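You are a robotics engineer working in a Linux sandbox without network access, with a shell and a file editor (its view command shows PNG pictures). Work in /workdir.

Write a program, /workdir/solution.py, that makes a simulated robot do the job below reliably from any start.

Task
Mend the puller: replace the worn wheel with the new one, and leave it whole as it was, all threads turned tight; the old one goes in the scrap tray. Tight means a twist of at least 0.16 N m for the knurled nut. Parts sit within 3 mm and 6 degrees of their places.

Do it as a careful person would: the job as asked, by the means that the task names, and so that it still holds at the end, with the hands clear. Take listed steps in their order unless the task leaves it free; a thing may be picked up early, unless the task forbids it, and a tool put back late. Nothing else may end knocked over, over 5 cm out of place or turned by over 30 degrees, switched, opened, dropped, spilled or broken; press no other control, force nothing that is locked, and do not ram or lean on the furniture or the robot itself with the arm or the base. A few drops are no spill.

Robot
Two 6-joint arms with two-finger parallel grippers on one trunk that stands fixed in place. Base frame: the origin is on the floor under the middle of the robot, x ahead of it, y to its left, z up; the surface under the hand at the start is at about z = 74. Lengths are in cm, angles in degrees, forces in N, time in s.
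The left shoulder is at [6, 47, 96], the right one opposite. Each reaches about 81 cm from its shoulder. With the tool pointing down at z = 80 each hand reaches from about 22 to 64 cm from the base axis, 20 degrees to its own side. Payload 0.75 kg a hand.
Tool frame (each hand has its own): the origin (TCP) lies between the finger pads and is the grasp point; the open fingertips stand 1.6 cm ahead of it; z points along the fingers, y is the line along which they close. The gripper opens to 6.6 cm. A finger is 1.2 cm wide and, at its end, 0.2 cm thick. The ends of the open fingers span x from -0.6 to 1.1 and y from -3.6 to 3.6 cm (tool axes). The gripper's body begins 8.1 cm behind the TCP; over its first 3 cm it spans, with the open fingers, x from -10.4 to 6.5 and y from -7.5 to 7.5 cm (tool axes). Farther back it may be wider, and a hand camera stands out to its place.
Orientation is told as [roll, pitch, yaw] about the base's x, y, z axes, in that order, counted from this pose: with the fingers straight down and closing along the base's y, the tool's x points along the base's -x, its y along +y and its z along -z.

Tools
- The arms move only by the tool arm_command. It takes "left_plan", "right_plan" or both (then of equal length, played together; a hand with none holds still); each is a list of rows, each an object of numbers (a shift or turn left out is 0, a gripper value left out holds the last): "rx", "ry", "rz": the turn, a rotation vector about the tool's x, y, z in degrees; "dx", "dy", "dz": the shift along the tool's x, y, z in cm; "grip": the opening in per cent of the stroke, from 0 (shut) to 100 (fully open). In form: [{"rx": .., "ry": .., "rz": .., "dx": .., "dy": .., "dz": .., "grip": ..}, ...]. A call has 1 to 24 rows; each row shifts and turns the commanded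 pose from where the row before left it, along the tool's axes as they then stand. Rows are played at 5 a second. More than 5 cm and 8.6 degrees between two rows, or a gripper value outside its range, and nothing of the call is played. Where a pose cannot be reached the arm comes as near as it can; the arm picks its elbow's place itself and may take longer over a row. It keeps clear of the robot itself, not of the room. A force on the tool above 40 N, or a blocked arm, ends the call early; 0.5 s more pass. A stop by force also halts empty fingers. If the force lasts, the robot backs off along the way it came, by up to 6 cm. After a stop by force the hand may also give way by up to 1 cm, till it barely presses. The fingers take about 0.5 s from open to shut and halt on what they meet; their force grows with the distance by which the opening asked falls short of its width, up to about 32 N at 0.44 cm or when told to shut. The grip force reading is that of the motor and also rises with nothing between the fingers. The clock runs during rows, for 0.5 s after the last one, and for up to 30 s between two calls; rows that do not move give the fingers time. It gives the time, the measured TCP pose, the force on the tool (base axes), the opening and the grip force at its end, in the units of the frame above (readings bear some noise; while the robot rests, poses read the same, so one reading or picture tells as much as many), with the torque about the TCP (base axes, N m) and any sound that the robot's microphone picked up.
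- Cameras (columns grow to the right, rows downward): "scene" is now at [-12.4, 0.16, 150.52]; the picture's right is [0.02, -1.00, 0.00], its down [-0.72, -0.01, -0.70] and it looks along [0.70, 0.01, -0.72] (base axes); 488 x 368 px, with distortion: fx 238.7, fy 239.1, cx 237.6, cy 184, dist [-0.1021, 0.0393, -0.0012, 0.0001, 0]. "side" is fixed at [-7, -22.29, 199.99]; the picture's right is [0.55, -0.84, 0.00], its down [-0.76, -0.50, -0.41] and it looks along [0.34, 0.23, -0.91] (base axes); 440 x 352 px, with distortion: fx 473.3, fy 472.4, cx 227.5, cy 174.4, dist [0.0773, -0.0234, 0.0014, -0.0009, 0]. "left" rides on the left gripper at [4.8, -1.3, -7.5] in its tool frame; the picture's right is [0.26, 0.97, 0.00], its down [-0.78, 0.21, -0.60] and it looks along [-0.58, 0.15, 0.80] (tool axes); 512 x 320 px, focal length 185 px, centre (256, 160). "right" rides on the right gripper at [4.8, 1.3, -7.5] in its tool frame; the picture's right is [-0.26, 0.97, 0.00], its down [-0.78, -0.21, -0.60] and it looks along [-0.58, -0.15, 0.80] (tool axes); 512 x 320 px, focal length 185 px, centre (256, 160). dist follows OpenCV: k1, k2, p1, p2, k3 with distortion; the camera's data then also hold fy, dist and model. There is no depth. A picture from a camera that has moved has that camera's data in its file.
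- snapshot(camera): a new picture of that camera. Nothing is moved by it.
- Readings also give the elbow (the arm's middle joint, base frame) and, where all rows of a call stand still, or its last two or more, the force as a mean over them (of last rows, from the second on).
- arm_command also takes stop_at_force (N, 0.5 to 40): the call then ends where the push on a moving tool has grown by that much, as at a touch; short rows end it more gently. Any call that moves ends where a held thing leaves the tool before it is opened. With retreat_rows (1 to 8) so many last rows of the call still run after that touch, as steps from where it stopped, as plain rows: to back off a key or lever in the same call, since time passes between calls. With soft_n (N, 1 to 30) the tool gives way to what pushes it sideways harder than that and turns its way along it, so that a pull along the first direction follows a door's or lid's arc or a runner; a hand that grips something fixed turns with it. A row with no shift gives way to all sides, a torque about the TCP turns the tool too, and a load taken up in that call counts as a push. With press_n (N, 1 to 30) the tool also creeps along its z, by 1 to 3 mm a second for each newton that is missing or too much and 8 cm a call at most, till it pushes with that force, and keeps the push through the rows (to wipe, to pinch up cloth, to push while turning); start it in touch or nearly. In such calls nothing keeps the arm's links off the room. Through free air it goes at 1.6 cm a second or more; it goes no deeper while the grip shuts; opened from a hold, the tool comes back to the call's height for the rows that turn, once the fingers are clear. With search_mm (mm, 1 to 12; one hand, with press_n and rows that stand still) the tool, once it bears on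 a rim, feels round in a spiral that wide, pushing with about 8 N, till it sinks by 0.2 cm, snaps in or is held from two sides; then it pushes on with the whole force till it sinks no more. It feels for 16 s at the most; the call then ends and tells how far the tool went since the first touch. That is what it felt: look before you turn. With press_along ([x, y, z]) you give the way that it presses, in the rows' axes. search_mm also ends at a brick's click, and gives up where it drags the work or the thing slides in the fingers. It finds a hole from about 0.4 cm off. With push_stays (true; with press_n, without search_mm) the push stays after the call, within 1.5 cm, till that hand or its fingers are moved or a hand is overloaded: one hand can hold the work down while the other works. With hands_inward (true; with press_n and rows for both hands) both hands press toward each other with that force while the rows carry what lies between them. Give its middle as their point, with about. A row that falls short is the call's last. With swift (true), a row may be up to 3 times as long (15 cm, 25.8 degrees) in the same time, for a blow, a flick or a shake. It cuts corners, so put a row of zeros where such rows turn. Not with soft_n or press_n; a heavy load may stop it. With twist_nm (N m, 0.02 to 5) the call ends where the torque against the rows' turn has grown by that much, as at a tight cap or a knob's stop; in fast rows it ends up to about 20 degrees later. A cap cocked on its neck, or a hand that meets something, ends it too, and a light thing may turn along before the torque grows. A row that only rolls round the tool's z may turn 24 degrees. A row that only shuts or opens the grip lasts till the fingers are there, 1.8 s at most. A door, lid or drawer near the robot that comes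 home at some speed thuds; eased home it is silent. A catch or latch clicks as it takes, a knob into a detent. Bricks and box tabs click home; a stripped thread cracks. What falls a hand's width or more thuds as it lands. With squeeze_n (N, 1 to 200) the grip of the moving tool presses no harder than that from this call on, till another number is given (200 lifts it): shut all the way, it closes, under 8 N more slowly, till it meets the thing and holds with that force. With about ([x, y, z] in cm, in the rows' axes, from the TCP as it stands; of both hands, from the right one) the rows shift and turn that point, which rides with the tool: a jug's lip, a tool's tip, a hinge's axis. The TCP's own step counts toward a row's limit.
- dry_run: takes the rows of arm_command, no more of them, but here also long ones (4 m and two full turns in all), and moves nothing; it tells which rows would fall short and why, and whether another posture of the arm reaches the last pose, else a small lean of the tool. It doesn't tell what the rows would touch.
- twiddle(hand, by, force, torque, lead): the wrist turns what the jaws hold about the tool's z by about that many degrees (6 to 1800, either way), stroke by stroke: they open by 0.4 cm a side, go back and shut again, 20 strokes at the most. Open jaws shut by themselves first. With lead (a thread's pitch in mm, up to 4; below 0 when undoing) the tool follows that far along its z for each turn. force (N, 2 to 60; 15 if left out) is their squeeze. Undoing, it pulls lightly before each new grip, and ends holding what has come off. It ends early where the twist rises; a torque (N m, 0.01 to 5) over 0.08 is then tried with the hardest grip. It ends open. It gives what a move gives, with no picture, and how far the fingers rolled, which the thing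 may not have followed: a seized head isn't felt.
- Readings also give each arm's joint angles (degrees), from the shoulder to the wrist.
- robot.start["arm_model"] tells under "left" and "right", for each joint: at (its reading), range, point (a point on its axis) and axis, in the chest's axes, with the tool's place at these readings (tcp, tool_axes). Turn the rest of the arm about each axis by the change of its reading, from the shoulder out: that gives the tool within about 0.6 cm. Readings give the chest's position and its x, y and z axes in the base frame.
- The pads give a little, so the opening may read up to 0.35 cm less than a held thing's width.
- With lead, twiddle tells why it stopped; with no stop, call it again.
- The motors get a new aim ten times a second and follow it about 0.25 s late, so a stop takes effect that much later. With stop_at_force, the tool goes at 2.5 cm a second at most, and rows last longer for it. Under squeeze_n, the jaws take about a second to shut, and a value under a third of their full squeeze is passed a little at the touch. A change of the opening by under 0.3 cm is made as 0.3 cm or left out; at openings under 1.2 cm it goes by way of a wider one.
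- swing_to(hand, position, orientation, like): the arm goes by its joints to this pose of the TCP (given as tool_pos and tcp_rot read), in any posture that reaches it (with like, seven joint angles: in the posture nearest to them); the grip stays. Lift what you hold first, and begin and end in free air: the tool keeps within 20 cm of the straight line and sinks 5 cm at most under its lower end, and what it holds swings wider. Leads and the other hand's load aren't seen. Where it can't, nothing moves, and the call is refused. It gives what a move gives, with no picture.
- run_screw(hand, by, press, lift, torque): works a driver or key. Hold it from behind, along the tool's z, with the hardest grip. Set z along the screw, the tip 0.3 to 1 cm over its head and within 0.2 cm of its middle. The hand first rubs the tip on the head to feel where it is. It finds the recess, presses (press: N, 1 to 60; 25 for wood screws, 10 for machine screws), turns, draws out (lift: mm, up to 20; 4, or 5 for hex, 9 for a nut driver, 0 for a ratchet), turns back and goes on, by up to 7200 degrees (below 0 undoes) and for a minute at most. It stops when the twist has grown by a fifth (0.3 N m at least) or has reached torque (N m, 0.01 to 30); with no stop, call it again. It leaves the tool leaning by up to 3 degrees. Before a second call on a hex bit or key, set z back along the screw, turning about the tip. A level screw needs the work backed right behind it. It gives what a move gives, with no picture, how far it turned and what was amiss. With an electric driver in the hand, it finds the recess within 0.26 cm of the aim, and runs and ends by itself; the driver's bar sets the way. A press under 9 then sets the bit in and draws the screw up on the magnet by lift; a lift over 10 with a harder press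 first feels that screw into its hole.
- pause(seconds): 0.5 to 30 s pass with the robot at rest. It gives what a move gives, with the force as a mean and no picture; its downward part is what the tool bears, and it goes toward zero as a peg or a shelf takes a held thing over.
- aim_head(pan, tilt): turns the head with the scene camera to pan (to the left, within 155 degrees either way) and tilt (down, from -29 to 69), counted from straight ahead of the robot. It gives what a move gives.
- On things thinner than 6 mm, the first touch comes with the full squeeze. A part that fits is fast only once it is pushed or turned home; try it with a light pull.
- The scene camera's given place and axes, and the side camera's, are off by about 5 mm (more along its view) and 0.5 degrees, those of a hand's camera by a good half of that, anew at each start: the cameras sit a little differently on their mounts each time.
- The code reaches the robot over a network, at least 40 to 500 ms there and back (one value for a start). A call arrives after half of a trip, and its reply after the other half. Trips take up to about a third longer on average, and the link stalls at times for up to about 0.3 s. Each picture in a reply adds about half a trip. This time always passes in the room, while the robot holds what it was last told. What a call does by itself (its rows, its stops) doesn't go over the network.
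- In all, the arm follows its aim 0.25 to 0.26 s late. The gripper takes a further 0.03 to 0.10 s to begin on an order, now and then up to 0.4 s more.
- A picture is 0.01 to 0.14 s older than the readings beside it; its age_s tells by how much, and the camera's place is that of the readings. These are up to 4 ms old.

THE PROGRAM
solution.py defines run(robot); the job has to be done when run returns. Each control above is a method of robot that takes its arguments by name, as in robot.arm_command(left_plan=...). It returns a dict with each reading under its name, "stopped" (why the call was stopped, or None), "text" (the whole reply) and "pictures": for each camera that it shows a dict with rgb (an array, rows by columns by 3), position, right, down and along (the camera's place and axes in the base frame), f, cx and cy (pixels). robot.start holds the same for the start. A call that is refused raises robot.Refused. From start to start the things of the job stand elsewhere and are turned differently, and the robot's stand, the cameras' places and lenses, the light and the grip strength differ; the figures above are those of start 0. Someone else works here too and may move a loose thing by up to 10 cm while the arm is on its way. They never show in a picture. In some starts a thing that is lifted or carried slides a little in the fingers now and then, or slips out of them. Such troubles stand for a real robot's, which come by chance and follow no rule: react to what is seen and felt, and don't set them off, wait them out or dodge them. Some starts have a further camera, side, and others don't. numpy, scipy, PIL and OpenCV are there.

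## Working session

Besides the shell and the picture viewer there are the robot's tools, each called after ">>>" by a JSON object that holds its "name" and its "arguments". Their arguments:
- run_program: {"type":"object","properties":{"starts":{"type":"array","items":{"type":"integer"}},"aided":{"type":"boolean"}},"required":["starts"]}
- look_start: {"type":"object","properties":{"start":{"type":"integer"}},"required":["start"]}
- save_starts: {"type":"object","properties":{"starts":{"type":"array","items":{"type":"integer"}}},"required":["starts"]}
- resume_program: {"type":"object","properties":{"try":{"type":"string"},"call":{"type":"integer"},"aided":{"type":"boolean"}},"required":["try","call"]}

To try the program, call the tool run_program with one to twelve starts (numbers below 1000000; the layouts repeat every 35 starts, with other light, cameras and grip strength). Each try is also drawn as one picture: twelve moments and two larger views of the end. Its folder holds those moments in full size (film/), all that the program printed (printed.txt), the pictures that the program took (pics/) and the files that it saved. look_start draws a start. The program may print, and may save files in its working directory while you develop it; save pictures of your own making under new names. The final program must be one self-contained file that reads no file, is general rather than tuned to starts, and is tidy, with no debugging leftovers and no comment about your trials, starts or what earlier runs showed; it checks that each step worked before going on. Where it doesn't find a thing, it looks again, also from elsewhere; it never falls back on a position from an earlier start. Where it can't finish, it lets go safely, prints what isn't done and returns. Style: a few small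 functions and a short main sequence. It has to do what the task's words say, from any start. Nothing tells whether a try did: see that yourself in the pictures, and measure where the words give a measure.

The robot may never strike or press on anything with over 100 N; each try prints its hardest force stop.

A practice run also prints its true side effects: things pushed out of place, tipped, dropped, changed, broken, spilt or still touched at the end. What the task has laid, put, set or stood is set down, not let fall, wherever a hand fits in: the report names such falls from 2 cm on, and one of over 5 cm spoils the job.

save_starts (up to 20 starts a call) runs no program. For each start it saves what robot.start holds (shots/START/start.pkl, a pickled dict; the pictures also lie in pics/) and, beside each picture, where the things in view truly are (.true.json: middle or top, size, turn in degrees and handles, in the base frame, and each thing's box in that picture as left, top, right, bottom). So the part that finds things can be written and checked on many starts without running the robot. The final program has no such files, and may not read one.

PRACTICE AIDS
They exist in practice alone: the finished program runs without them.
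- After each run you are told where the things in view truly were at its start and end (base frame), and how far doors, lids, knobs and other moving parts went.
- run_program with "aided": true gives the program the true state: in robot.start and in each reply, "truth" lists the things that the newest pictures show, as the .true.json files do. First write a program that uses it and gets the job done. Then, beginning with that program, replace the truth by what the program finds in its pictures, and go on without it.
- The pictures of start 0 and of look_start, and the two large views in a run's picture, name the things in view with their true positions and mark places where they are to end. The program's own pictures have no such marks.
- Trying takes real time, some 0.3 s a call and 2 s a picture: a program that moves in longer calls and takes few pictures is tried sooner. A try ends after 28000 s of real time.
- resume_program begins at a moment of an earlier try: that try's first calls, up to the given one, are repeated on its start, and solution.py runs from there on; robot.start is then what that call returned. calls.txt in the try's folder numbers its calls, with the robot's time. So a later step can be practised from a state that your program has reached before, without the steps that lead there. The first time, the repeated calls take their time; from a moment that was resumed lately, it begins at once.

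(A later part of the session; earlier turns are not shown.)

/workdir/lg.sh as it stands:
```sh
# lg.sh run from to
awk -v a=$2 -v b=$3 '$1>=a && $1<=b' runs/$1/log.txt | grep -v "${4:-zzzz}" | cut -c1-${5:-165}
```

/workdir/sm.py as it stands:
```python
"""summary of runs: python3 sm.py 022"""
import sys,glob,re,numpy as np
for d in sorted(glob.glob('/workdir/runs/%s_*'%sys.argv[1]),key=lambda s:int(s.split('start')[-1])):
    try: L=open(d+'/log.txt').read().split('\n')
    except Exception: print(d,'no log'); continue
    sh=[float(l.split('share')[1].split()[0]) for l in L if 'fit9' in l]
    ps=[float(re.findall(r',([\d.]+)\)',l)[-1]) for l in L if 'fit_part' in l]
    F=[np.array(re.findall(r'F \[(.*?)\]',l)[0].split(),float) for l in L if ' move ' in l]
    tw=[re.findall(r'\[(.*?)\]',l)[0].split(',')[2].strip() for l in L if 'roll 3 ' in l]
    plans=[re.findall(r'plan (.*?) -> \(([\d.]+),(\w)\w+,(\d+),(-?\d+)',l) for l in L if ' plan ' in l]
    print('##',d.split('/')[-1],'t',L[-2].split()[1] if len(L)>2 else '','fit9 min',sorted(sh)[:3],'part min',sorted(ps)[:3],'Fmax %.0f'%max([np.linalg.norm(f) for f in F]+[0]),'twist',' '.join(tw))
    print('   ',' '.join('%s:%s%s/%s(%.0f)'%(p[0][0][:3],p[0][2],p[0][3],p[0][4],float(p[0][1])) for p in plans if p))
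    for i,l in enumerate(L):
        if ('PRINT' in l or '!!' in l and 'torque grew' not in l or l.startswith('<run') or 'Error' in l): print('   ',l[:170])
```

>>> {"name": "run_program", "arguments": {"starts": [10,26,5,7,32,27,24,20], "aided": true}}

```text
start 10: the program ran to its end; ended at 522 s after 317 calls; force stops 0; side effects: none; picture: runs/025_start10/film.png
truly, at the start (base frame, cm): wheel middle [28.1, 17.2, 75.1], turned -82.0 degrees; wheel middle [33.9, 27.6, 83.1], turned -45.0 degrees; toothed pulley middle [33.9, 27.6, 85.2], turned -45.0 degrees; knurled nut middle [33.9, 27.6, 87.3], turned -45.0 degrees; worn wheel middle [33.9, 27.6, 78.5], turned -45.0 degrees; scrap tray top [45.4, 17.5, 74.4], turned -45.0 degrees; puller leaflet middle [54.3, 46.2, 87.3], turned -40.0 degrees; door lever middle [28.5, 79.6, 102.1], turned to -0.0 degrees (shut 0.0, open 40.0); scrap tray middle [45.4, 17.5, 75.5], turned -45.0 degrees
truly, at the end (base frame, cm): wheel middle [34.0, 27.6, 78.5], turned 161.0 degrees; spacer sleeve middle [34.0, 27.5, 80.8], turned -56.0 degrees; wheel middle [33.9, 27.6, 83.1], turned -46.0 degrees; toothed pulley middle [33.9, 27.6, 85.2], turned -46.0 degrees; knurled nut middle [33.9, 27.6, 87.3], turned 76.0 degrees; worn wheel middle [45.5, 18.1, 75.5], turned -41.0 degrees; scrap tray top [45.4, 17.6, 74.4], turned -45.0 degrees; puller leaflet middle [54.3, 46.2, 87.3], turned -40.0 degrees; scrap tray middle [45.4, 17.6, 75.5], turned -45.0 degrees
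truly, parts that move: door lever turns from 0 (shut) to 40 (open) degrees: -0 at the start, -0 to -0 on the way, -0 at the end
Setback: the sleeve is not where it was.
Setback: the sleeve is not where it was.
The puller is mended and the worn wheel lies in the scrap tray.

start 26: the program ran to its end; ended at 554 s after 309 calls; force stops 0; side effects: none; picture: runs/025_start26/film.png
truly, at the start (base frame, cm): wheel middle [48.1, 6.8, 75.1], turned -104.0 degrees; spacer sleeve middle [38.5, 0.5, 80.8], turned -90.0 degrees; wheel middle [38.5, 0.5, 83.1], turned -90.0 degrees; toothed pulley middle [38.5, 0.5, 85.2], turned -90.0 degrees; knurled nut middle [38.5, 0.5, 87.3], turned -90.0 degrees; worn wheel middle [38.5, 0.5, 78.5], turned -90.0 degrees; scrap tray top [39.5, -14.7, 74.4], turned -90.0 degrees; binding thread cone middle [28.5, -29.2, 82.4], turned -40.0 degrees; binding thread cone middle [41.0, -29.2, 82.4], turned 10.0 degrees; scrap tray middle [39.5, -14.7, 75.5], turned -90.0 degrees; binding thread cone middle [53.5, -29.2, 82.4], turned -90.0 degrees; square post middle [50.0, -39.7, 86.6], turned -90.0 degrees; puller leaflet middle [63.6, 0.8, 87.3], turned -91.0 degrees; square post middle [56.0, -39.7, 86.6], turned -90.0 degrees; post holder middle [53.0, -39.7, 75.6], turned 0.0 degrees
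truly, at the end (base frame, cm): wheel middle [38.5, 0.5, 78.5], turned -70.0 degrees; spacer sleeve middle [38.5, 0.5, 80.8], turned -87.0 degrees; wheel middle [38.5, 0.5, 83.1], turned -75.0 degrees; toothed pulley middle [38.5, 0.5, 85.2], turned -88.0 degrees; knurled nut middle [38.5, 0.5, 87.4], turned 137.0 degrees; worn wheel middle [40.1, -15.0, 75.5], turned -155.0 degrees; scrap tray top [39.6, -14.7, 74.4], turned -90.0 degrees; binding thread cone middle [28.5, -29.2, 82.4], turned -40.0 degrees; binding thread cone middle [41.0, -29.2, 82.4], turned 10.0 degrees; square post middle [50.0, -39.7, 86.6], turned -90.0 degrees; square post middle [56.0, -39.7, 86.6], turned -90.0 degrees; binding thread cone middle [53.5, -29.2, 82.4], turned -90.0 degrees; thread guide bar middle [27.0, -58.2, 75.8], turned -90.0 degrees; scrap tray middle [39.6, -14.7, 75.5], turned -90.0 degrees; bar rest middle [27.0, -58.2, 74.7], turned -90.0 degrees
truly, parts that move: door lever turns from 0 (shut) to 40 (open) degrees: -0 at the start, -0 to -0 on the way, -0 at the end
The puller is mended and the worn wheel lies in the scrap tray.

start 5: the program ran to its end; ended at 555 s after 309 calls; force stops 0; side effects: none; picture: runs/025_start5/film.png
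truly, at the start (base frame, cm): wheel middle [42.4, -6.5, 75.1], turned 75.0 degrees; wheel middle [43.5, 5.5, 83.1], turned -90.0 degrees; toothed pulley middle [43.5, 5.5, 85.2], turned -90.0 degrees; knurled nut middle [43.5, 5.5, 87.3], turned -90.0 degrees; worn wheel middle [43.5, 5.5, 78.5], turned -90.0 degrees; scrap tray top [34.8, 20.8, 74.4], turned -173.0 degrees; binding thread cone middle [33.5, -24.2, 82.4], turned -40.0 degrees; binding thread cone middle [46.0, -24.2, 82.4], turned 10.0 degrees; binding thread cone middle [58.5, -24.2, 82.4], turned -90.0 degrees; scrap tray middle [34.8, 20.8, 75.5], turned -173.0 degrees; square post middle [55.0, -34.7, 86.6], turned -90.0 degrees; square post middle [61.0, -34.7, 86.6], turned -90.0 degrees; post holder middle [58.0, -34.7, 75.6], turned 0.0 degrees; puller leaflet middle [68.8, 6.6, 87.3], turned -91.0 degrees
truly, at the end (base frame, cm): wheel middle [43.5, 5.5, 78.5], turned 126.0 degrees; spacer sleeve middle [43.5, 5.5, 80.8], turned -89.0 degrees; wheel middle [43.5, 5.5, 83.1], turned -89.0 degrees; toothed pulley middle [43.5, 5.5, 85.2], turned -89.0 degrees; knurled nut middle [43.5, 5.5, 87.4], turned 151.0 degrees; worn wheel middle [34.0, 20.4, 75.5], turned 37.0 degrees; scrap tray top [34.9, 20.6, 74.4], turned -173.0 degrees; binding thread cone middle [33.5, -24.2, 82.4], turned -40.0 degrees; binding thread cone middle [46.0, -24.2, 82.4], turned 10.0 degrees; square post middle [55.0, -34.7, 86.6], turned -90.0 degrees; scrap tray middle [34.9, 20.6, 75.5], turned -173.0 degrees; thread guide bar middle [32.0, -53.2, 75.8], turned -90.0 degrees; bar rest middle [32.0, -53.2, 74.7], turned -90.0 degrees; square post middle [61.0, -34.7, 86.6], turned -90.0 degrees; binding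 thread cone middle [58.5, -24.2, 82.4], turned -90.0 degrees; thread stand foot middle [45.0, -53.2, 79.7], turned -90.0 degrees
truly, parts that move: door lever turns from 0 (shut) to 40 (open) degrees: -0 at the start, -0 to -0 on the way, -0 at the end
The puller is mended and the worn wheel lies in the scrap tray.

start 7: the program ran to its end; ended at 597 s after 335 calls; force stops 0; side effects: none; picture: runs/025_start7/film.png
truly, at the start (base frame, cm): wheel middle [37.9, 14.4, 75.1], turned -30.0 degrees; wheel middle [38.5, 0.5, 83.1], turned -90.0 degrees; toothed pulley middle [38.5, 0.5, 85.2], turned -90.0 degrees; knurled nut middle [38.5, 0.5, 87.3], turned -90.0 degrees; worn wheel middle [38.5, 0.5, 78.5], turned -90.0 degrees; scrap tray top [39.5, -14.7, 74.4], turned -90.0 degrees; binding thread cone middle [28.5, -29.2, 82.4], turned -40.0 degrees; binding thread cone middle [41.0, -29.2, 82.4], turned 10.0 degrees; scrap tray middle [39.5, -14.7, 75.5], turned -90.0 degrees; binding thread cone middle [53.5, -29.2, 82.4], turned -90.0 degrees; square post middle [50.0, -39.7, 86.6], turned -90.0 degrees; square post middle [56.0, -39.7, 86.6], turned -90.0 degrees; puller leaflet middle [65.6, -0.3, 87.3], turned -85.0 degrees; post holder middle [53.0, -39.7, 75.6], turned 0.0 degrees
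truly, at the end (base frame, cm): wheel middle [38.5, 0.5, 78.5], turned -25.0 degrees; spacer sleeve middle [38.5, 0.5, 80.8], turned -86.0 degrees; wheel middle [38.5, 0.5, 83.1], turned -80.0 degrees; toothed pulley middle [38.4, 0.5, 85.2], turned -56.0 degrees; knurled nut middle [38.5, 0.5, 87.4], turned -124.0 degrees; worn wheel middle [40.1, -14.8, 75.5], turned 22.0 degrees; scrap tray top [39.6, -14.6, 74.4], turned -90.0 degrees; binding thread cone middle [28.5, -29.2, 82.4], turned -40.0 degrees; binding thread cone middle [41.1, -29.9, 82.4], turned 8.0 degrees; square post middle [50.0, -39.7, 86.6], turned -90.0 degrees; square post middle [56.0, -39.7, 86.6], turned -90.0 degrees; binding thread cone middle [53.5, -29.2, 82.4], turned -90.0 degrees; thread guide bar middle [27.0, -58.2, 75.8], turned -90.0 degrees; scrap tray middle [39.6, -14.6, 75.5], turned -90.0 degrees; bar rest middle [27.0, -58.2, 74.7], turned -90.0 degrees; post holder middle [53.0, -39.7, 75.6], turned 0.0 degrees
Setback: the wheel does not slide down the shaft.
Setback: the wheel does not slide down the shaft.
The puller is mended and the worn wheel lies in the scrap tray.

start 32: the program ran to its end; ended at 206 s after 114 calls; force stops 0; side effects: none; picture: runs/025_start32/film.png
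truly, at the start (base frame, cm): wheel middle [38.5, 16.9, 75.1], turned -169.0 degrees; spacer sleeve middle [43.5, 0.5, 80.8], turned -90.0 degrees; wheel middle [43.5, 0.5, 83.1], turned -90.0 degrees; toothed pulley middle [43.5, 0.5, 85.2], turned -90.0 degrees; knurled nut middle [43.5, 0.5, 87.3], turned -90.0 degrees; worn wheel middle [43.5, 0.5, 78.5], turned -90.0 degrees; scrap tray top [44.5, -14.7, 74.4], turned -90.0 degrees; binding thread cone middle [33.5, -29.2, 82.4], turned -40.0 degrees; binding thread cone middle [46.0, -29.2, 82.4], turned 10.0 degrees; scrap tray middle [44.5, -14.7, 75.5], turned -90.0 degrees; binding thread cone middle [58.5, -29.2, 82.4], turned -90.0 degrees; square post middle [55.0, -39.7, 86.6], turned -90.0 degrees; square post middle [61.0, -39.7, 86.6], turned -90.0 degrees; puller leaflet middle [70.9, -1.1, 87.3], turned -87.0 degrees
truly, at the end (base frame, cm): wheel middle [38.5, 16.9, 75.1], turned -169.0 degrees; spacer sleeve middle [43.5, 0.5, 80.8], turned -90.0 degrees; wheel middle [43.5, 0.5, 83.1], turned -90.0 degrees; toothed pulley middle [43.5, 0.5, 85.2], turned -90.0 degrees; knurled nut middle [25.5, 10.9, 75.0], turned -60.0 degrees; worn wheel middle [43.5, 0.5, 78.5], turned -90.0 degrees; scrap tray top [44.5, -14.7, 74.4], turned -90.0 degrees; binding thread cone middle [33.5, -29.2, 82.4], turned -40.0 degrees; binding thread cone middle [46.0, -29.2, 82.4], turned 10.0 degrees; square post middle [55.0, -39.7, 86.6], turned -90.0 degrees; binding thread cone middle [58.5, -29.2, 82.4], turned -90.0 degrees; square post middle [61.0, -39.7, 86.6], turned -90.0 degrees; thread guide bar middle [32.0, -58.2, 75.8], turned -90.0 degrees; scrap tray middle [44.5, -14.7, 75.5], turned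 -90.0 degrees; bar rest middle [32.0, -58.2, 74.7], turned -90.0 degrees
Setback: the nut slipped out of the fingers.
Setback: the fingers did not close on the nut.
Stopped: the nut is not to be found. Not done: remove the nut, remove the pulley, remove the wheel, remove the sleeve, remove the worn wheel, install the new wheel, install the sleeve, install the wheel, install the pulley, install the nut

start 27: the program ran to its end; ended at 602 s after 357 calls; force stops 0; side effects: none; picture: runs/025_start27/film.png
truly, at the start (base frame, cm): wheel middle [43.8, 5.1, 75.1], turned 149.0 degrees; wheel middle [48.5, -9.5, 83.1], turned -90.0 degrees; toothed pulley middle [48.5, -9.5, 85.2], turned -90.0 degrees; knurled nut middle [48.5, -9.5, 87.3], turned -90.0 degrees; worn wheel middle [48.5, -9.5, 78.5], turned -90.0 degrees; scrap tray top [49.5, -24.7, 74.4], turned -90.0 degrees; binding thread cone middle [38.5, -39.2, 82.4], turned -40.0 degrees; binding thread cone middle [51.0, -39.2, 82.4], turned 10.0 degrees; scrap tray middle [49.5, -24.7, 75.5], turned -90.0 degrees; binding thread cone middle [63.5, -39.2, 82.4], turned -90.0 degrees; square post middle [60.0, -49.7, 86.6], turned -90.0 degrees
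truly, at the end (base frame, cm): wheel middle [48.5, -9.5, 78.5], turned 118.0 degrees; spacer sleeve middle [48.5, -9.5, 80.8], turned -62.0 degrees; wheel middle [48.5, -9.5, 83.1], turned -72.0 degrees; toothed pulley middle [48.4, -9.5, 85.3], turned -123.0 degrees; knurled nut middle [57.8, -29.5, 75.9], turned -172.0 degrees; worn wheel middle [49.7, -24.8, 75.5], turned -148.0 degrees; scrap tray top [49.4, -24.7, 74.4], turned -91.0 degrees; binding thread cone middle [38.5, -39.2, 82.4], turned -40.0 degrees; binding thread cone middle [51.0, -39.2, 82.4], turned 10.0 degrees; scrap tray middle [49.4, -24.7, 75.5], turned -91.0 degrees
truly, parts that move: door lever turns from 0 (shut) to 40 (open) degrees: -0 at the start, -0 to -0 on the way, -0 at the end
Setback: the nut slipped out of the fingers.
Setback: the fingers did not close on the nut.
Setback: the nut is not where it was.
Setback: the nut had to be brought within reach.
Setback: the nut did not catch the thread.
Setback: the fingers did not close on the nut.
Stopped: the nut is not to be found. Not done: install the nut

start 24: the program ran to its end; ended at 595 s after 333 calls; force stops 0; side effects: none; picture: runs/025_start24/film.png
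truly, at the start (base frame, cm): wheel middle [37.0, 15.5, 75.1], turned 128.0 degrees; wheel middle [38.5, 0.5, 83.1], turned -90.0 degrees; toothed pulley middle [38.5, 0.5, 85.2], turned -90.0 degrees; knurled nut middle [38.5, 0.5, 87.3], turned -90.0 degrees; worn wheel middle [38.5, 0.5, 78.5], turned -90.0 degrees; scrap tray top [39.5, -14.7, 74.4], turned -90.0 degrees; binding thread cone middle [28.5, -29.2, 82.4], turned -40.0 degrees; binding thread cone middle [41.0, -29.2, 82.4], turned 10.0 degrees; scrap tray middle [39.5, -14.7, 75.5], turned -90.0 degrees; binding thread cone middle [53.5, -29.2, 82.4], turned -90.0 degrees; square post middle [50.0, -39.7, 86.6], turned -90.0 degrees; puller leaflet middle [63.5, 0.9, 87.3], turned -97.0 degrees; square post middle [56.0, -39.7, 86.6], turned -90.0 degrees; post holder middle [53.0, -39.7, 75.6], turned 0.0 degrees
truly, at the end (base frame, cm): wheel middle [38.5, 0.5, 78.5], turned 87.0 degrees; spacer sleeve middle [38.5, 0.5, 80.8], turned -35.0 degrees; wheel middle [38.5, 0.5, 83.1], turned -76.0 degrees; toothed pulley middle [38.5, 0.5, 85.2], turned -105.0 degrees; knurled nut middle [38.5, 0.5, 87.3], turned 10.0 degrees; worn wheel middle [39.6, -14.6, 75.5], turned -156.0 degrees; scrap tray top [39.5, -14.7, 74.4], turned -90.0 degrees; binding thread cone middle [28.5, -29.2, 82.4], turned -40.0 degrees; binding thread cone middle [41.0, -29.2, 82.4], turned 10.0 degrees; square post middle [50.0, -39.7, 86.6], turned -90.0 degrees; square post middle [56.0, -39.7, 86.6], turned -90.0 degrees; binding thread cone middle [53.5, -29.2, 82.4], turned -90.0 degrees; scrap tray middle [39.5, -14.7, 75.5], turned -90.0 degrees; thread guide bar middle [27.0, -58.2, 75.8], turned -90.0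 degrees; post holder middle [53.0, -39.7, 75.6], turned 0.0 degrees; door lever middle [71.4, 41.1, 102.1], turned to -0.0 degrees (shut 0.0, open 40.0)
truly, parts that move: door lever turns from 0 (shut) to 40 (open) degrees: -0 at the start, -0 to -0 on the way, -0 at the end
Setback: the wheel slipped out of the fingers.
Setback: the sleeve slipped out of the fingers.
The puller is mended and the worn wheel lies in the scrap tray.

start 20: the program ran to its end; ended at 568 s after 287 calls; force stops 0; side effects: none; picture: runs/025_start20/film.png
truly, at the start (base frame, cm): wheel middle [31.3, 12.6, 75.1], turned 115.0 degrees; spacer sleeve middle [43.5, 15.5, 80.8], turned -90.0 degrees; wheel middle [43.5, 15.5, 83.1], turned -90.0 degrees; toothed pulley middle [43.5, 15.5, 85.2], turned -90.0 degrees; knurled nut middle [43.5, 15.5, 87.3], turned -90.0 degrees; worn wheel middle [43.5, 15.5, 78.5], turned -90.0 degrees; scrap tray top [44.5, 0.3, 74.4], turned -90.0 degrees; binding thread cone middle [33.5, -14.2, 82.4], turned -40.0 degrees; binding thread cone middle [46.0, -14.2, 82.4], turned 10.0 degrees; scrap tray middle [44.5, 0.3, 75.5], turned -90.0 degrees; binding thread cone middle [58.5, -14.2, 82.4], turned -90.0 degrees; square post middle [55.0, -24.7, 86.6], turned -90.0 degrees; square post middle [61.0, -24.7, 86.6], turned -90.0 degrees; puller leaflet middle [65.8, 14.6, 87.3], turned -82.0 degrees; post holder middle [58.0, -24.7, 75.6], turned 0.0 degrees
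truly, at the end (base frame, cm): wheel middle [43.5, 15.5, 78.5], turned 37.0 degrees; spacer sleeve middle [43.5, 15.5, 80.8], turned -116.0 degrees; wheel middle [43.5, 15.5, 83.1], turned -90.0 degrees; toothed pulley middle [43.5, 15.5, 85.2], turned -105.0 degrees; knurled nut middle [43.5, 15.5, 87.4], turned 123.0 degrees; worn wheel middle [44.6, 0.4, 75.5], turned -53.0 degrees; scrap tray top [44.7, 0.1, 74.4], turned -90.0 degrees; binding thread cone middle [33.5, -14.2, 82.4], turned -40.0 degrees; thread guide bar middle [32.0, -43.2, 75.8], turned -90.0 degrees; bar rest middle [32.0, -43.2, 74.7], turned -90.0 degrees; square post middle [55.0, -24.7, 86.6], turned -90.0 degrees; binding thread cone middle [46.0, -14.2, 82.4], turned 10.0 degrees; thread stand foot middle [45.0, -43.2, 79.7], turned -90.0 degrees; square post middle [61.0, -24.7, 86.6], turned -90.0 degrees
The puller is mended and the worn wheel lies in the scrap tray.
```

```bash
cd /workdir; python3 sm.py 025 | cut -c1-210; sh lg.sh 025_start32 60 114 "fit9" | cut -c1-150 | tail -62
```

```text
## 025_start5 t 555 fit9 min [0.76, 0.77, 0.8] part min [0.67, 0.72, 0.72] Fmax 17 twist 0.15 0.31
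    nut:l0/0(8) pul:l10/0(3) whe:l10/0(4) sle:l30/-30(8) wor:l30/-30(17) new:r30/-45(7) sle:l30/0(6) whe:l10/0(1) pul:l10/0(0) nut:l0/0(3)
    306  548 PRINT The puller is mended and the worn wheel lies in the scrap tray.
## 025_start7 t 597 fit9 min [0.7, 0.77, 0.84] part min [0.3, 0.33, 0.35] Fmax 17 twist 0.15 0.18 0.22 0.25 0.31
    nut:l0/0(13) pul:l10/0(4) whe:l20/0(4) sle:l20/0(5) wor:r30/-30(20) new:l30/-45(7) sle:l20/0(1) whe:l20/30(2) whe:l20/0(1) whe:l20/0(1) pul:l10/0(1) nut:l0/-30(7)
    212  373 PRINT Setback: the wheel does not slide down the shaft.
    226  393 PRINT Setback: the wheel does not slide down the shaft.
    332  590 PRINT The puller is mended and the worn wheel lies in the scrap tray.
## 025_start10 t 522 fit9 min [0.69, 0.8, 0.81] part min [0.44, 0.44, 0.44] Fmax 20 twist 0.18 0.28 0.4
    nut:l0/0(7) pul:l0/0(4) whe:l30/45(9) sle:l30/45(10) wor:l30/-60(16) new:l30/75(10) sle:l30/45(6) sle:l30/45(12) sle:l30/45(33) whe:l30/45(5) pul:l0/0(1) nut:l0/0(0)
    170  280 PRINT Setback: the sleeve is not where it was.
    178  292 PRINT Setback: the sleeve is not where it was.
    314  517 PRINT The puller is mended and the worn wheel lies in the scrap tray.
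## 025_start20 t 568 fit9 min [0.74, 0.8, 0.85] part min [0.67, 0.75, 0.75] Fmax 21 twist 0.15 0.16 0.27 0.38
    nut:l0/0(6) pul:l0/0(3) whe:l0/0(3) sle:l0/0(7) wor:l30/-45(17) new:l30/45(5) sle:l0/-15(0) whe:l0/0(0) pul:l0/15(0) nut:l0/0(0)
    284  561 PRINT The puller is mended and the worn wheel lies in the scrap tray.
## 025_start24 t 595 fit9 min [0.71, 0.73, 0.81] part min [0.45, 0.6, 0.7] Fmax 16 twist 0.06 0.33
    nut:l0/0(11) pul:l10/0(4) whe:l10/0(5) whe:l10/-30(5) sle:l0/-30(11) wor:r30/-30(21) new:l30/60(8) sle:l10/-60(3) whe:l10/30(1) pul:l10/-15(1) nut:l0/-15(5)
    109  202    !! ['stopped in row 4 (left hand): the held thing left the tool; the commanded pose is now the measured one']
    109  202 PRINT Setback: the wheel slipped out of the fingers.
    141  254    !! ['heard: thud', 'stopped in row 12 (left hand): the held thing left the tool; the commanded pose is now the measured one']
    141  254 PRINT Setback: the sleeve slipped out of the fingers.
    330  588 PRINT The puller is mended and the worn wheel lies in the scrap tray.
## 025_start26 t 554 fit9 min [0.82, 0.84, 0.9] part min [0.61, 0.78, 0.8] Fmax 15 twist 0.31
    nut:l0/0(11) pul:l10/0(3) whe:l10/0(3) sle:l10/0(4) wor:r30/-30(20) new:l30/-15(20) sle:l10/0(1) whe:l10/-15(1) pul:l10/0(0) nut:l0/0(6)
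    306  547 PRINT The puller is mended and the worn wheel lies in the scrap tray.
## 025_start27 t 602 fit9 min [0.81, 0.83, 0.83] part min [0.21, 0.23, 0.23] Fmax 20 twist 
    nut:r0/0(9) pul:r10/-15(4) whe:r10/-15(4) sle:r20/0(8) wor:r30/-30(17) new:r30/-15(3) sle:r20/15(1) whe:r10/15(0) pul:r10/-15(1) nut:r0/75(7) nut:l40/-30(23) nut:l40/-30(20) nut:r0/-30(8) nut:r0/0(4)
     63  132    !! ['stopped in row 10 (right hand): the held thing left the tool; the commanded pose is now the measured one']
     63  132 PRINT Setback: the nut slipped out of the fingers.
    243  410    !! ['heard: thud']
    248  420 PRINT Setback: the fingers did not close on the nut.
    277  468 PRINT Setback: the nut is not where it was.
    296  497 PRINT Setback: the nut had to be brought within reach.
    318  535 PRINT Setback: the nut did not catch the thread.
    334  563    !! ['heard: thud']
    337  570 PRINT Setback: the fingers did not close on the nut.
    354  596 PRINT Stopped: the nut is not to be found. Not done: install the nut
## 025_start32 t 206 fit9 min [0.81, 0.86, 0.89] part min [0.16, 0.18, 0.18] Fmax 16 twist 
    nut:l7/0(14) nut:l7/0(11)
     22   36    !! ['stopped in row 13 (left hand): the held thing left the tool; the commanded pose is now the measured one']
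     22   36 PRINT Setback: the nut slipped out of the fingers.
     89  165    !! ['heard: thud']
     94  173 PRINT Setback: the fingers did not close on the nut.
    111  200 PRINT Stopped: the nut is not to be found. Not done: remove the nut, remove the pulley, remove the wheel, remove the sleeve, remove the worn wheel, install the n
 89  165    !! ['heard: thud']
 89  165    grip 100 6.6 0.0
 90  168    roll 310 [-0.16, -0.06, 0.01] [-4.6, 7.6, -0.8] j6 -154.4 z 90.26
 91  170    l move [-0.08  0.09 15.58] miss [-0.22 -0.18 -0.36] 0.9 F [-7.4  7.9 -0.7] w 6.60
 92  171    l move [-0.08  0.09 15.58] miss [-0.03  0.18 -0.82] 0.7 F [ 10.1 -11.9  -0.2] w 6.60
 93  172    l move [-0.08  0.09 15.58] miss [0.1  0.09 0.19] 0.1 F [-0.1 -0.2 -3.8] w 6.60
 94  173    grip 0 0.0 25.1
 94  173 PRINT Setback: the fingers did not close on the nut.
 94  173 == recover  nut
 95  175    grip 100 6.6 0.0
 96  176    l move [-0.28  0.38 19.01] miss [-0.06  0.1  -0.32] 0.1 F [ 1.1 -1.2 -3.8] w 6.60
 98  183    l move [-3.89  4.77 22.54] miss [0.22 0.1  0.03] 0.5 F [ 5.9 -6.6  0.1] w 6.60
 99  183    TRUE knurled nut [-18.   10.4   0. ] tilt 180 yaw -60.0
 99  183    fit_part nut -> ([44.24  0.05 85.95],0.44)
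 99  183    height_on_shaft nut -> None
 99  183 == search left  nut
100  185    l move [-3.93  4.85 23.34] miss [-0.05  0.13  0.07] 0.1 F [ 2.3 -3.  -2.6] w 6.60
101  185    match 0.87 [46.3   4.21 74.  ]
101  185    fit_part nut -> ([47.31  4.45 74.82],0.26)
101  185    match 0.72 [42.22  3.39 74.  ]
101  185    fit_part nut -> ([42.8   1.76 74.82],0.36)
101  185    match 0.68 [51.52 -4.47 74.  ]
101  185    fit_part nut -> ([50.69 -5.44 74.  ],0.47)
102  188    l move [-6.69  1.96 23.  ] miss [ 0.04 -0.04  0.62] 0.4 F [-3.5  7.3 -1.6] w 6.60
103  188    match 0.81 [44.22  4.13 74.  ]
103  188    fit_part nut -> ([44.82  4.03 74.82],0.23)
103  188    match 0.71 [52.52 -3.07 74.  ]
103  188    fit_part nut -> ([52.72 -1.9  74.01],0.43)
103  188    match 0.66 [52.62  0.53 74.  ]
103  188    fit_part nut -> ([53.58 -1.   74.03],0.57)
104  192    l move [-0.54  6.97 23.  ] miss [-0.12 -0.02 -0.03] 0.5 F [-6.   4.9 -1.5] w 6.60
105  192    match 0.88 [47.48  3.66 74.  ]
105  192    fit_part nut -> ([47.82  4.53 74.8 ],0.18)
105  192    match 0.74 [43.68  3.86 74.  ]
105  192    fit_part nut -> ([43.67  3.07 74.81],0.26)
105  192    match 0.58 [39.62  6.53 74.  ]
105  192    fit_part nut -> ([39.04  5.67 74.02],0.38)
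106  195    l move [-6.62  4.83 22.34] miss [-0.12 -0.11 -0.55] 0.8 F [ 5.  -6.4  0.8] w 6.60
107  195    match 0.83 [45.82  3.73 74.  ]
107  195    fit_part nut -> ([46.95  2.7  74.84],0.18)
107  195    match 0.74 [53.68 -7.07 74.  ]
107  195    fit_part nut -> ([54.56 -6.08 74.01],0.59)
107  195    match 0.72 [41.88  3.46 74.  ]
107  195    fit_part nut -> ([41.53  2.29 74.81],0.35)
108  198    l move [-3.37  7.49 22.34] miss [-0.01  0.03  0.23] 0.6 F [-4.5  3.9 -1. ] w 6.60
109  198    match 0.87 [47.02  3.69 74.  ]
109  198    fit_part nut -> ([47.46  4.63 74.8 ],0.24)
109  198    match 0.82 [43.42  4.93 74.  ]
109  198    fit_part nut -> ([43.87  4.66 74.81],0.23)
109  198    match 0.75 [39.22  6.53 74.  ]
109  198    fit_part nut -> ([38.78  5.42 74.02],0.36)
110  200    l move [-6.17  7.61 21.25] miss [-0.07 -0.08 -0.18] 0.4 F [ 3.8 -5.9  0.1] w 6.60
111  200    match 0.85 [45.57  3.98 74.  ]
111  200    fit_part nut -> ([47.04  4.61 74.84],0.28)
111  200    match 0.79 [56.72 22.93 74.  ]
111  200    fit_part nut -> ([56.74 23.29 74.  ],0.16)
111  200    match 0.76 [56.32 -8.87 74.  ]
111  200    fit_part nut -> ([56.5  -9.88 74.05],0.47)
111  200 PRINT Stopped: the nut is not to be found. Not done: remove the nut, remove the pulley, remove the wheel, remove the sleeve, remove the worn 
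112  202    grip 100 6.6 0.0
113  203    l move [-7.11  8.6  23.76] miss [0.06 0.15 0.09] 0.5 F [ 4.  -5.  -0.8] w 6.60
114  206    l move [-16.26  32.95  36.  ] miss [-0.31  0.34  0.09] 1.4 F [ 2.5 -0.5  1.8] w 6.60
```

```bash
cd /workdir; sh lg.sh 025_start27 255 357 "fit9\|match\| move \|grip 100" | cut -c1-170 | head -70
```

```text
255  431    fit_part nut -> ([ 48.99 -15.28  74.79],0.28)
255  431    fit_part nut -> ([54.93 -2.98 73.99],0.63)
255  431    fit_part nut -> ([47.13 -9.57 74.79],0.48)
257  434    fit_part nut -> ([ 53.17 -15.49  74.82],0.27)
257  434    fit_part nut -> ([ 47.57 -13.76  74.83],0.45)
257  434    fit_part nut -> ([ 44.66 -16.73  74.01],0.32)
259  438    fit_part nut -> ([55.01 -2.71 74.  ],0.60)
259  438    fit_part nut -> ([48.38 -9.23 74.81],0.48)
259  438    fit_part nut -> ([ 58.46 -10.4   73.98],0.56)
261  442    fit_part nut -> ([ 52.79 -15.79  74.82],0.28)
261  442    fit_part nut -> ([53.48  9.26 73.94],0.25)
261  442    fit_part nut -> ([ 67.96 -31.26  73.94],0.46)
263  444    fit_part nut -> ([54.89 -3.   73.99],0.77)
263  444    plan nut -> None
263  444    plan nut -> (23.11,left,40,-30,[37.71 -8.15 74.  ],[37.11 -7.93 76.28])
266  452    fit3 share 0.65 [ 0.12 -0.01  0.47]
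268  454    fit3 share 0.98 [ 0.35 -0.24 -0.05]
273  462 == pick_up left  nut 40 -30
275  466    fit_part nut -> ([55.79 -3.39 74.01],0.69)
277  468    fit_part nut -> ([55.74 -3.75 73.94],0.52)
277  468    fit_part nut -> ([55.74 -3.75 73.94],0.52)
277  468    fit_part nut -> ([55.74 -3.75 73.94],0.52)
277  468    fit_part nut -> ([55.74 -3.75 73.94],0.52)
277  468 PRINT Setback: the nut is not where it was.
277  468 == recover  nut
279  471 == search left  nut
281  474    fit_part nut -> ([55.11 -2.66 74.01],0.70)
281  474    plan nut -> None
281  474    plan nut -> (19.97,left,40,-30,[37.71 -8.15 74.  ],[37.11 -7.93 76.28])
281  474 == pick_up left  nut 40 -30
283  477    fit_part nut -> ([55.79 -3.41 74.04],0.68)
285  479    fit_part nut -> ([55.83 -4.07 73.86],0.55)
288  484    grip 0 3.46 32.8
289  485 == lay_down left  [37.71 -8.15 74.  ] [37.11 -7.93 76.28]
291  490    TRUE knurled nut [-13.    3.1   5.9] tilt 177 yaw 73.0
291  490    held est [-11.58   2.9    5.68] load [1.24 0.   2.1 ]
291  490    fit_part nut -> ([38.29 -8.34 79.7 ],0.58)
291  490    fit_part nut -> ([38.39 -8.22 79.53],0.53)
296  497    fit_part nut -> ([35.79 -7.47 73.91],0.70)
296  497 PRINT Setback: the nut had to be brought within reach.
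296  497 == recover  nut
298  501 == search left  nut
300  504    fit_part nut -> ([36.14 -8.08 74.01],0.67)
300  504    plan nut -> (7.63,right,0,-30,[ 49.71 -11.15  86.3 ],[ 49.71 -11.15  88.62])
301  508 == pick_up right  nut 0 -30
303  511    fit_part nut -> ([36.08 -7.95 73.98],0.76)
305  513    fit_part nut -> ([36.03 -8.05 73.92],0.88)
308  518    grip 0 3.65 32.9
309  519 == start_nut right  [ 49.71 -11.15  88.62]
311  522    TRUE knurled nut [-2.3 -1.3 17.9] tilt 180 yaw 74.0
311  522    held est [-2.3  -1.3  17.84] load [0.07 0.   2.32]
311  522    fit_part nut -> ([ 47.31 -12.49  91.81],0.59)
311  522    fit_part nut -> ([ 47.27 -12.42  91.54],0.73)
313  524    TRUE knurled nut [-0.1  0.4 17. ] tilt 176 yaw 75.0
313  524    held est [-0.14  0.35 16.71] load [0.19 0.08 2.62]
313  524    fit_part nut -> ([ 49.59 -10.81  90.71],0.73)
313  524    fit_part nut -> ([ 49.61 -10.81  90.7 ],0.70)
316  531    push 6 rose -0.91 at [ 0.23  0.21 16.24] F [1.7 2.7 6.3]
317  533    roll 134 [0.05, 0.09, 0.18] [-3.0, -6.5, 7.4] j6 153.9 z 90.31
318  535    push -7 rose 1.43 at [-0.06 -0.3  17.56] F [-2.4 -3.  -3.8]
318  535 PRINT Setback: the nut did not catch the thread.
318  535 == recover  nut
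320  537    grip 0 3.63 32.8
323  544    TRUE knurled nut [-4.9 -3.6 20.4] tilt 163 yaw 97.0
323  544    held est [-4.78 -3.5  20.1 ] load [0.18 0.07 2.63]
323  544    fit_part nut -> ([ 44.76 -14.79  94.04],0.58)
323  544    fit_part nut -> ([ 44.93 -14.63  93.24],0.55)
323  544    plan nut -> (4.18,right,0,0,[ 49.71 -11.15  86.3 ],[ 49.71 -11.15  88.62])
323  544 == start_nut right  [ 49.71 -11.15  88.62]
325  546    TRUE knurled nut [-2.7 -1.  18.3] tilt 155 yaw 83.0
```

```bash
cd /workdir; sh lg.sh 025_start32 18 89 "fit9\|match\|fit_part\|grip 100\|roll 3" | grep -v "move.*w 6" | cut -c1-150 | tail -40; echo; sh lg.sh 025_start27 55 66 "fit9\|match\|fit_part" | cut -c1-150; echo;  sh lg.sh 025_start27 232 243 "fit9\|match" | cut -c1-150; grep -h "push\|roll -3" runs/025_start{5,7,10,20,24,26}/log.txt | grep -B1 "rose [0-9]\.[1-9]\|rose [1-9]\|push 6" | cut -c1-120
```

```text
 18   28    roll 156 [-0.09, -0.07, -0.01] [-3.4, 5.4, 0.1] j6 -154.8 z 88.85
 21   32    grip 0 3.67 33.3
 22   36    !! ['stopped in row 13 (left hand): the held thing left the tool; the commanded pose is now the measured one']
 22   36    roll -309 [-0.02, 0.14, -0.06] [-14.4, 18.4, 5.8] j6 82.9 z 90.14
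 22   36 PRINT Setback: the nut slipped out of the fingers.
 22   36 == recover  nut
 26   43    TRUE knurled nut [ 0.   0.  12.5] tilt 0 yaw 133.0
 26   43    height_on_shaft nut -> 12.52
 26   43    plan nut -> (10.86,left,7,0,[32.26  3.05 74.  ],[32.2   3.15 76.38])
 26   43 == unscrew left  7
 34   53    roll 156 [0.09, 0.16, 0.04] [0.7, -0.5, 1.5] j6 -154.9 z 88.81
 36   56    grip 0 3.67 33.2
 37   60    roll -309 [-0.17, -0.19, -0.05] [5.0, -5.9, -7.2] j6 154.9 z 89.76
 38   62    push -7 rose 0.01 at [ 0.03  0.08 15.37] F [  4.6  -6.1 -11.8]
 39   64    push 4 rose -0.03 at [ 0.08  0.06 15.34] F [ 1.1 -2.6  7.1]
 45   73    grip 0 3.67 33.5
 46   77    roll -309 [-0.22, -0.17, -0.03] [3.9, -6.0, -8.0] j6 154.3 z 89.83
 47   79    push -7 rose 0.01 at [ 0.    0.11 15.44] F [  6.6  -7.3 -12.1]
 48   81    push 4 rose -0.03 at [ 0.05  0.09 15.41] F [ 1.  -1.4  5.3]
 54   91    grip 0 3.67 32.8
 55   95    roll -308 [-0.24, -0.07, -0.03] [5.9, -7.0, -9.0] j6 154.5 z 90.01
 56   97    push -7 rose 0.01 at [ 0.05 -0.16 15.61] F [  6.6  -7.8 -12.1]
 57   99    push 4 rose -0.04 at [ 0.09 -0.19 15.57] F [-0.1  1.3  5.8]
 62  107    grip 0 3.67 33.4
 63  111    roll -309 [-0.05, -0.1, -0.03] [11.7, -15.1, -2.1] j6 154.8 z 89.47
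 64  113    push -7 rose 0.02 at [ 0.04  0.03 15.09] F [ 15.4 -18.3 -10.3]
 70  124    grip 0 3.67 32.4
 71  127    roll -309 [-0.02, -0.37, -0.05] [6.3, -8.0, -3.6] j6 154.3 z 90.56
 72  129    push -7 rose 0.03 at [ 0.04  0.04 16.19] F [ 10.9 -13.5 -11.7]
 73  131    push 4 rose -0.04 at [ 0.1   0.01 16.15] F [ 4.8 -5.2  9.4]
 78  140    grip 0 3.67 32.9
 79  144    roll -309 [-0.17, -0.17, -0.02] [7.7, -8.1, -5.5] j6 154.6 z 90.42
 80  146    push -7 rose 0.02 at [ 0.02  0.11 16.04] F [  4.4  -4.6 -13.8]
 81  148    push 4 rose -0.04 at [ 0.07  0.08 16.  ] F [-0.3  1.3  6.1]
 85  156    grip 0 3.67 33.3
 86  160    roll -309 [-0.3, -0.21, -0.03] [12.4, -14.7, -2.0] j6 154.6 z 90.03
 87  162    push -7 rose 0.34 at [-0.5   0.73 15.97] F [ 4.9 -5.6 -1.5]
 88  163    push 4 rose -0.02 at [-0.38  0.44 15.95] F [ 6.2 -5.2  6. ]
 89  165    !! ['heard: thud']

 55  114    grip 100 6.59 0.1
 56  118    roll 309 [-0.13, 0.15, 0.01] [4.8, 4.9, 1.0] j6 154.3 z 89.25
 57  118    r move [ 0.    0.   15.37] miss [ 0.   -0.    0.13] 0.3 F [-7.3 -7.  -2. ] w 6.59
 58  120    grip 0 3.63 33.0
 59  124    roll -314 [0.19, -0.19, 0.01] [2.0, 1.5, -4.4] j6 -155.0 z 90.14
 60  126    push -7 rose 1.66 at [-0.08 -0.09 17.49] F [-3.4 -2.7 -3.9]
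 61  127    r move [-0.08 -0.09 19.49] miss [-0.02 -0.05 -0.38] 0.2 F [-3.9 -3.8 -4.5] w 3.61
 62  129    roll 155 [-0.05, 0.17, 0.01] [3.0, 2.0, 1.3] j6 0.0 z 94.17
 62  129 == lay_down right  [ 37.71 -11.15  74.  ] [ 37.71 -11.15  76.32]
 63  132    !! ['stopped in row 10 (right hand): the held thing left the tool; the commanded pose is now the measured one']
 63  132 PRINT Setback: the nut slipped out of the fingers.
 63  132 == recover  nut
 64  133    grip 100 6.57 0.0
 65  135    r move [-12.3   -0.09  17.5 ] miss [-0.07 -0.18 -0.15] 0.1 F [ 0.6  2.  -2.8] w 6.57
 66  137    r move [-4.76 -3.9  22.54] miss [0.06 0.   0.07] 0.6 F [ 2.5  2.2 -0.9] w 6.57

232  389    r move [-11.91   0.33   5.31] miss [-0.13 -0.35 -0.62] 1.0 F [ 0.2  0.  -5.6] w 3.67
232  389 == start_nut right  [ 49.71 -11.15  88.62]
233  394    r move [-2.34 -1.02 19.81] miss [ 0.16 -0.12  0.42] 0.6 F [-4.6 -3.9 -2.7] w 3.67
234  394    TRUE knurled nut [-2.4 -1.2 18. ] tilt 1 yaw 72.0
234  394    held est [-2.13 -1.1  17.92] load [-0.03  0.    2.31]
234  394    fit_part nut -> ([ 47.54 -12.26  91.91],0.86)
234  394    fit_part nut -> ([ 47.3  -12.32  92.04],0.78)
235  396    r move [ 0.01 -0.01 18.87] miss [-0.11  0.2   0.08] 0.1 F [-9.9 -8.2 -2.3] w 3.67
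236  396    TRUE knurled nut [-0.3  0.2 16.8] tilt 1 yaw 73.0
236  396    held est [-0.11  0.21 16.63] load [0.   0.01 2.32]
236  396    fit_part nut -> ([ 49.54 -10.99  90.65],0.76)
236  396    fit_part nut -> ([ 49.44 -11.02  90.69],0.80)
237  398    r move [ 0.04  0.   17.62] miss [-0.09 -0.09 -0.99] 1.0 F [11.2  9.2 -1.2] w 3.67
238  399    r move [ 0.04  0.   16.77] miss [ 0.07 -0.15 -0.02] 0.6 F [ 7.2  6.9 -1.7] w 3.67
239  403    push 6 rose -0.69 at [ 0.41  0.13 16.07] F [1.8 1.5 5.2]
240  405    roll 135 [-0.03, 0.16, 0.09] [0.6, -3.7, 4.2] j6 154.4 z 89.88
241  407    push -7 rose 0.77 at [ 0.72 -0.91 16.5 ] F [ 0.3 -0.2 -2.8]
242  409    push 4 rose 0.05 at [ 0.74 -0.76 16.55] F [2.8 1.7 3.6]
242  409 == tighten right  0
243  410    !! ['heard: thud']
243  410    grip 100 6.59 0.0
 22   37    roll -310 [0.02, -0.31, -0.04] [2.3, -2.3, -2.5] j6 154.5 z 89.65
 23   39    push -7 rose 0.12 at [ 0.11  0.04 15.47] F [ 7.1 -6.4 -2.9]
--
 63  129    roll -311 [-0.08, -0.17, 0.0] [-4.9, 5.6, -3.6] j6 154.6 z 90.23
 64  131    push -7 rose 2.03 at [ 0.08  0.07 17.95] F [-4.3  5.3 -1.7]
256  434    push 6 rose -1.28 at [ 0.04  0.1  15.24] F [ 3.  -2.3  6.3]
--
260  444    roll -310 [0.03, 0.11, -0.01] [4.6, -4.6, 0.3] j6 154.6 z 89.54
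265  451    push 6 rose -0.29 at [ 0.11  0.14 14.01] F [-3.7  2.5  6.2]
--
 61  127    roll -311 [-0.1, -0.04, 0.03] [-2.3, 2.8, -3.0] j6 154.7 z 90.56
 62  129    push -7 rose 2.17 at [ 0.    0.11 18.55] F [-2.   3.3 -4.2]
280  475    push 6 rose -1.31 at [ 0.13  0.08 15.31] F [ 4.5 -7.2  6.9]
282  480    push -7 rose 0.14 at [ 0.13  0.04 15.34] F [  0.3  -0.6 -10. ]
284  485    roll -309 [0.01, 0.03, -0.03] [-0.1, 0.9, -1.2] j6 154.3 z 89.86
288  491    push 6 rose -0.01 at [ 0.17  0.16 14.6 ] F [-4.4  6.3  8.1]
--
 62  121    roll -304 [-0.16, -0.08, 0.01] [1.6, -1.4, -5.0] j6 154.9 z 90.67
 63  123    push -7 rose 1.22 at [-0.44  0.31 17.49] F [ 0.  -0.6 -5.4]
262  406    push 6 rose -1.22 at [ 0.01  0.06 15.64] F [-0.6  1.2 11.4]
264  410    push -7 rose 0.12 at [ 0.07 -0.04 15.65] F [  8.   -5.6 -12.6]
266  415    roll -310 [-0.1, -0.14, 0.01] [1.4, -1.5, -3.0] j6 154.4 z 90.01
270  420    push 6 rose -0.01 at [ 0.08 -0.04 14.74] F [-2.4  0.7  5.5]
--
 56  133    roll -309 [-0.07, -0.12, 0.0] [4.6, -2.4, -2.6] j6 155.1 z 89.95
 57  135    push -7 rose 0.80 at [-0.16  0.26 16.46] F [ 2.2 -1.3 -3.9]
237  444    push 6 rose -1.33 at [-0.04  0.06 15.45] F [1.3 0.  7.5]
--
241  455    roll -310 [-0.02, 0.06, -0.01] [4.2, -3.8, -0.8] j6 154.9 z 89.59
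244  460    push 6 rose -0.01 at [ 0.06  0.02 14.79] F [0.3 0.8 7.6]
--
 43   83    roll -309 [0.0, -0.23, -0.03] [6.7, -9.9, -0.3] j6 154.3 z 88.83
 44   85    push -7 rose 0.10 at [ 0.09  0.04 14.85] F [ 6.  -9.9 -5.4]
--
 73  146    roll -309 [-0.11, -0.13, 0.0] [-0.9, 2.7, -5.2] j6 155.0 z 91.98
 74  148    push -7 rose 2.74 at [-0.01  0.03 20.64] F [-3.6  4.6 -4.8]
279  471    push 6 rose -1.25 at [ 0.07 -0.1  15.36] F [ 4.2 -6.8  8. ]
--
283  481    roll -309 [0.16, 0.08, 0.0] [5.5, -7.4, 0.8] j6 154.4 z 89.84
288  489    push 6 rose -0.01 at [ 0.08 -0.08 15.04] F [ 3.4 -4.3  8.3]
--
 61  126    roll -309 [0.11, 0.05, 0.01] [6.5, -9.6, -0.4] j6 154.8 z 90.07
 62  128    push -7 rose 1.69 at [-0.02  0.02 17.35] F [-3.5  6.7 -3. ]
255  432    push 6 rose -0.96 at [ 0.1  -0.07 15.57] F [ 4.1 -6.2  8.1]
--
259  442    roll -310 [0.15, 0.11, -0.01] [4.0, -5.3, 1.4] j6 154.4 z 89.94
263  448    push 6 rose -0.05 at [ 0.1   0.07 14.32] F [ 1.9 -2.2  8.5]
```

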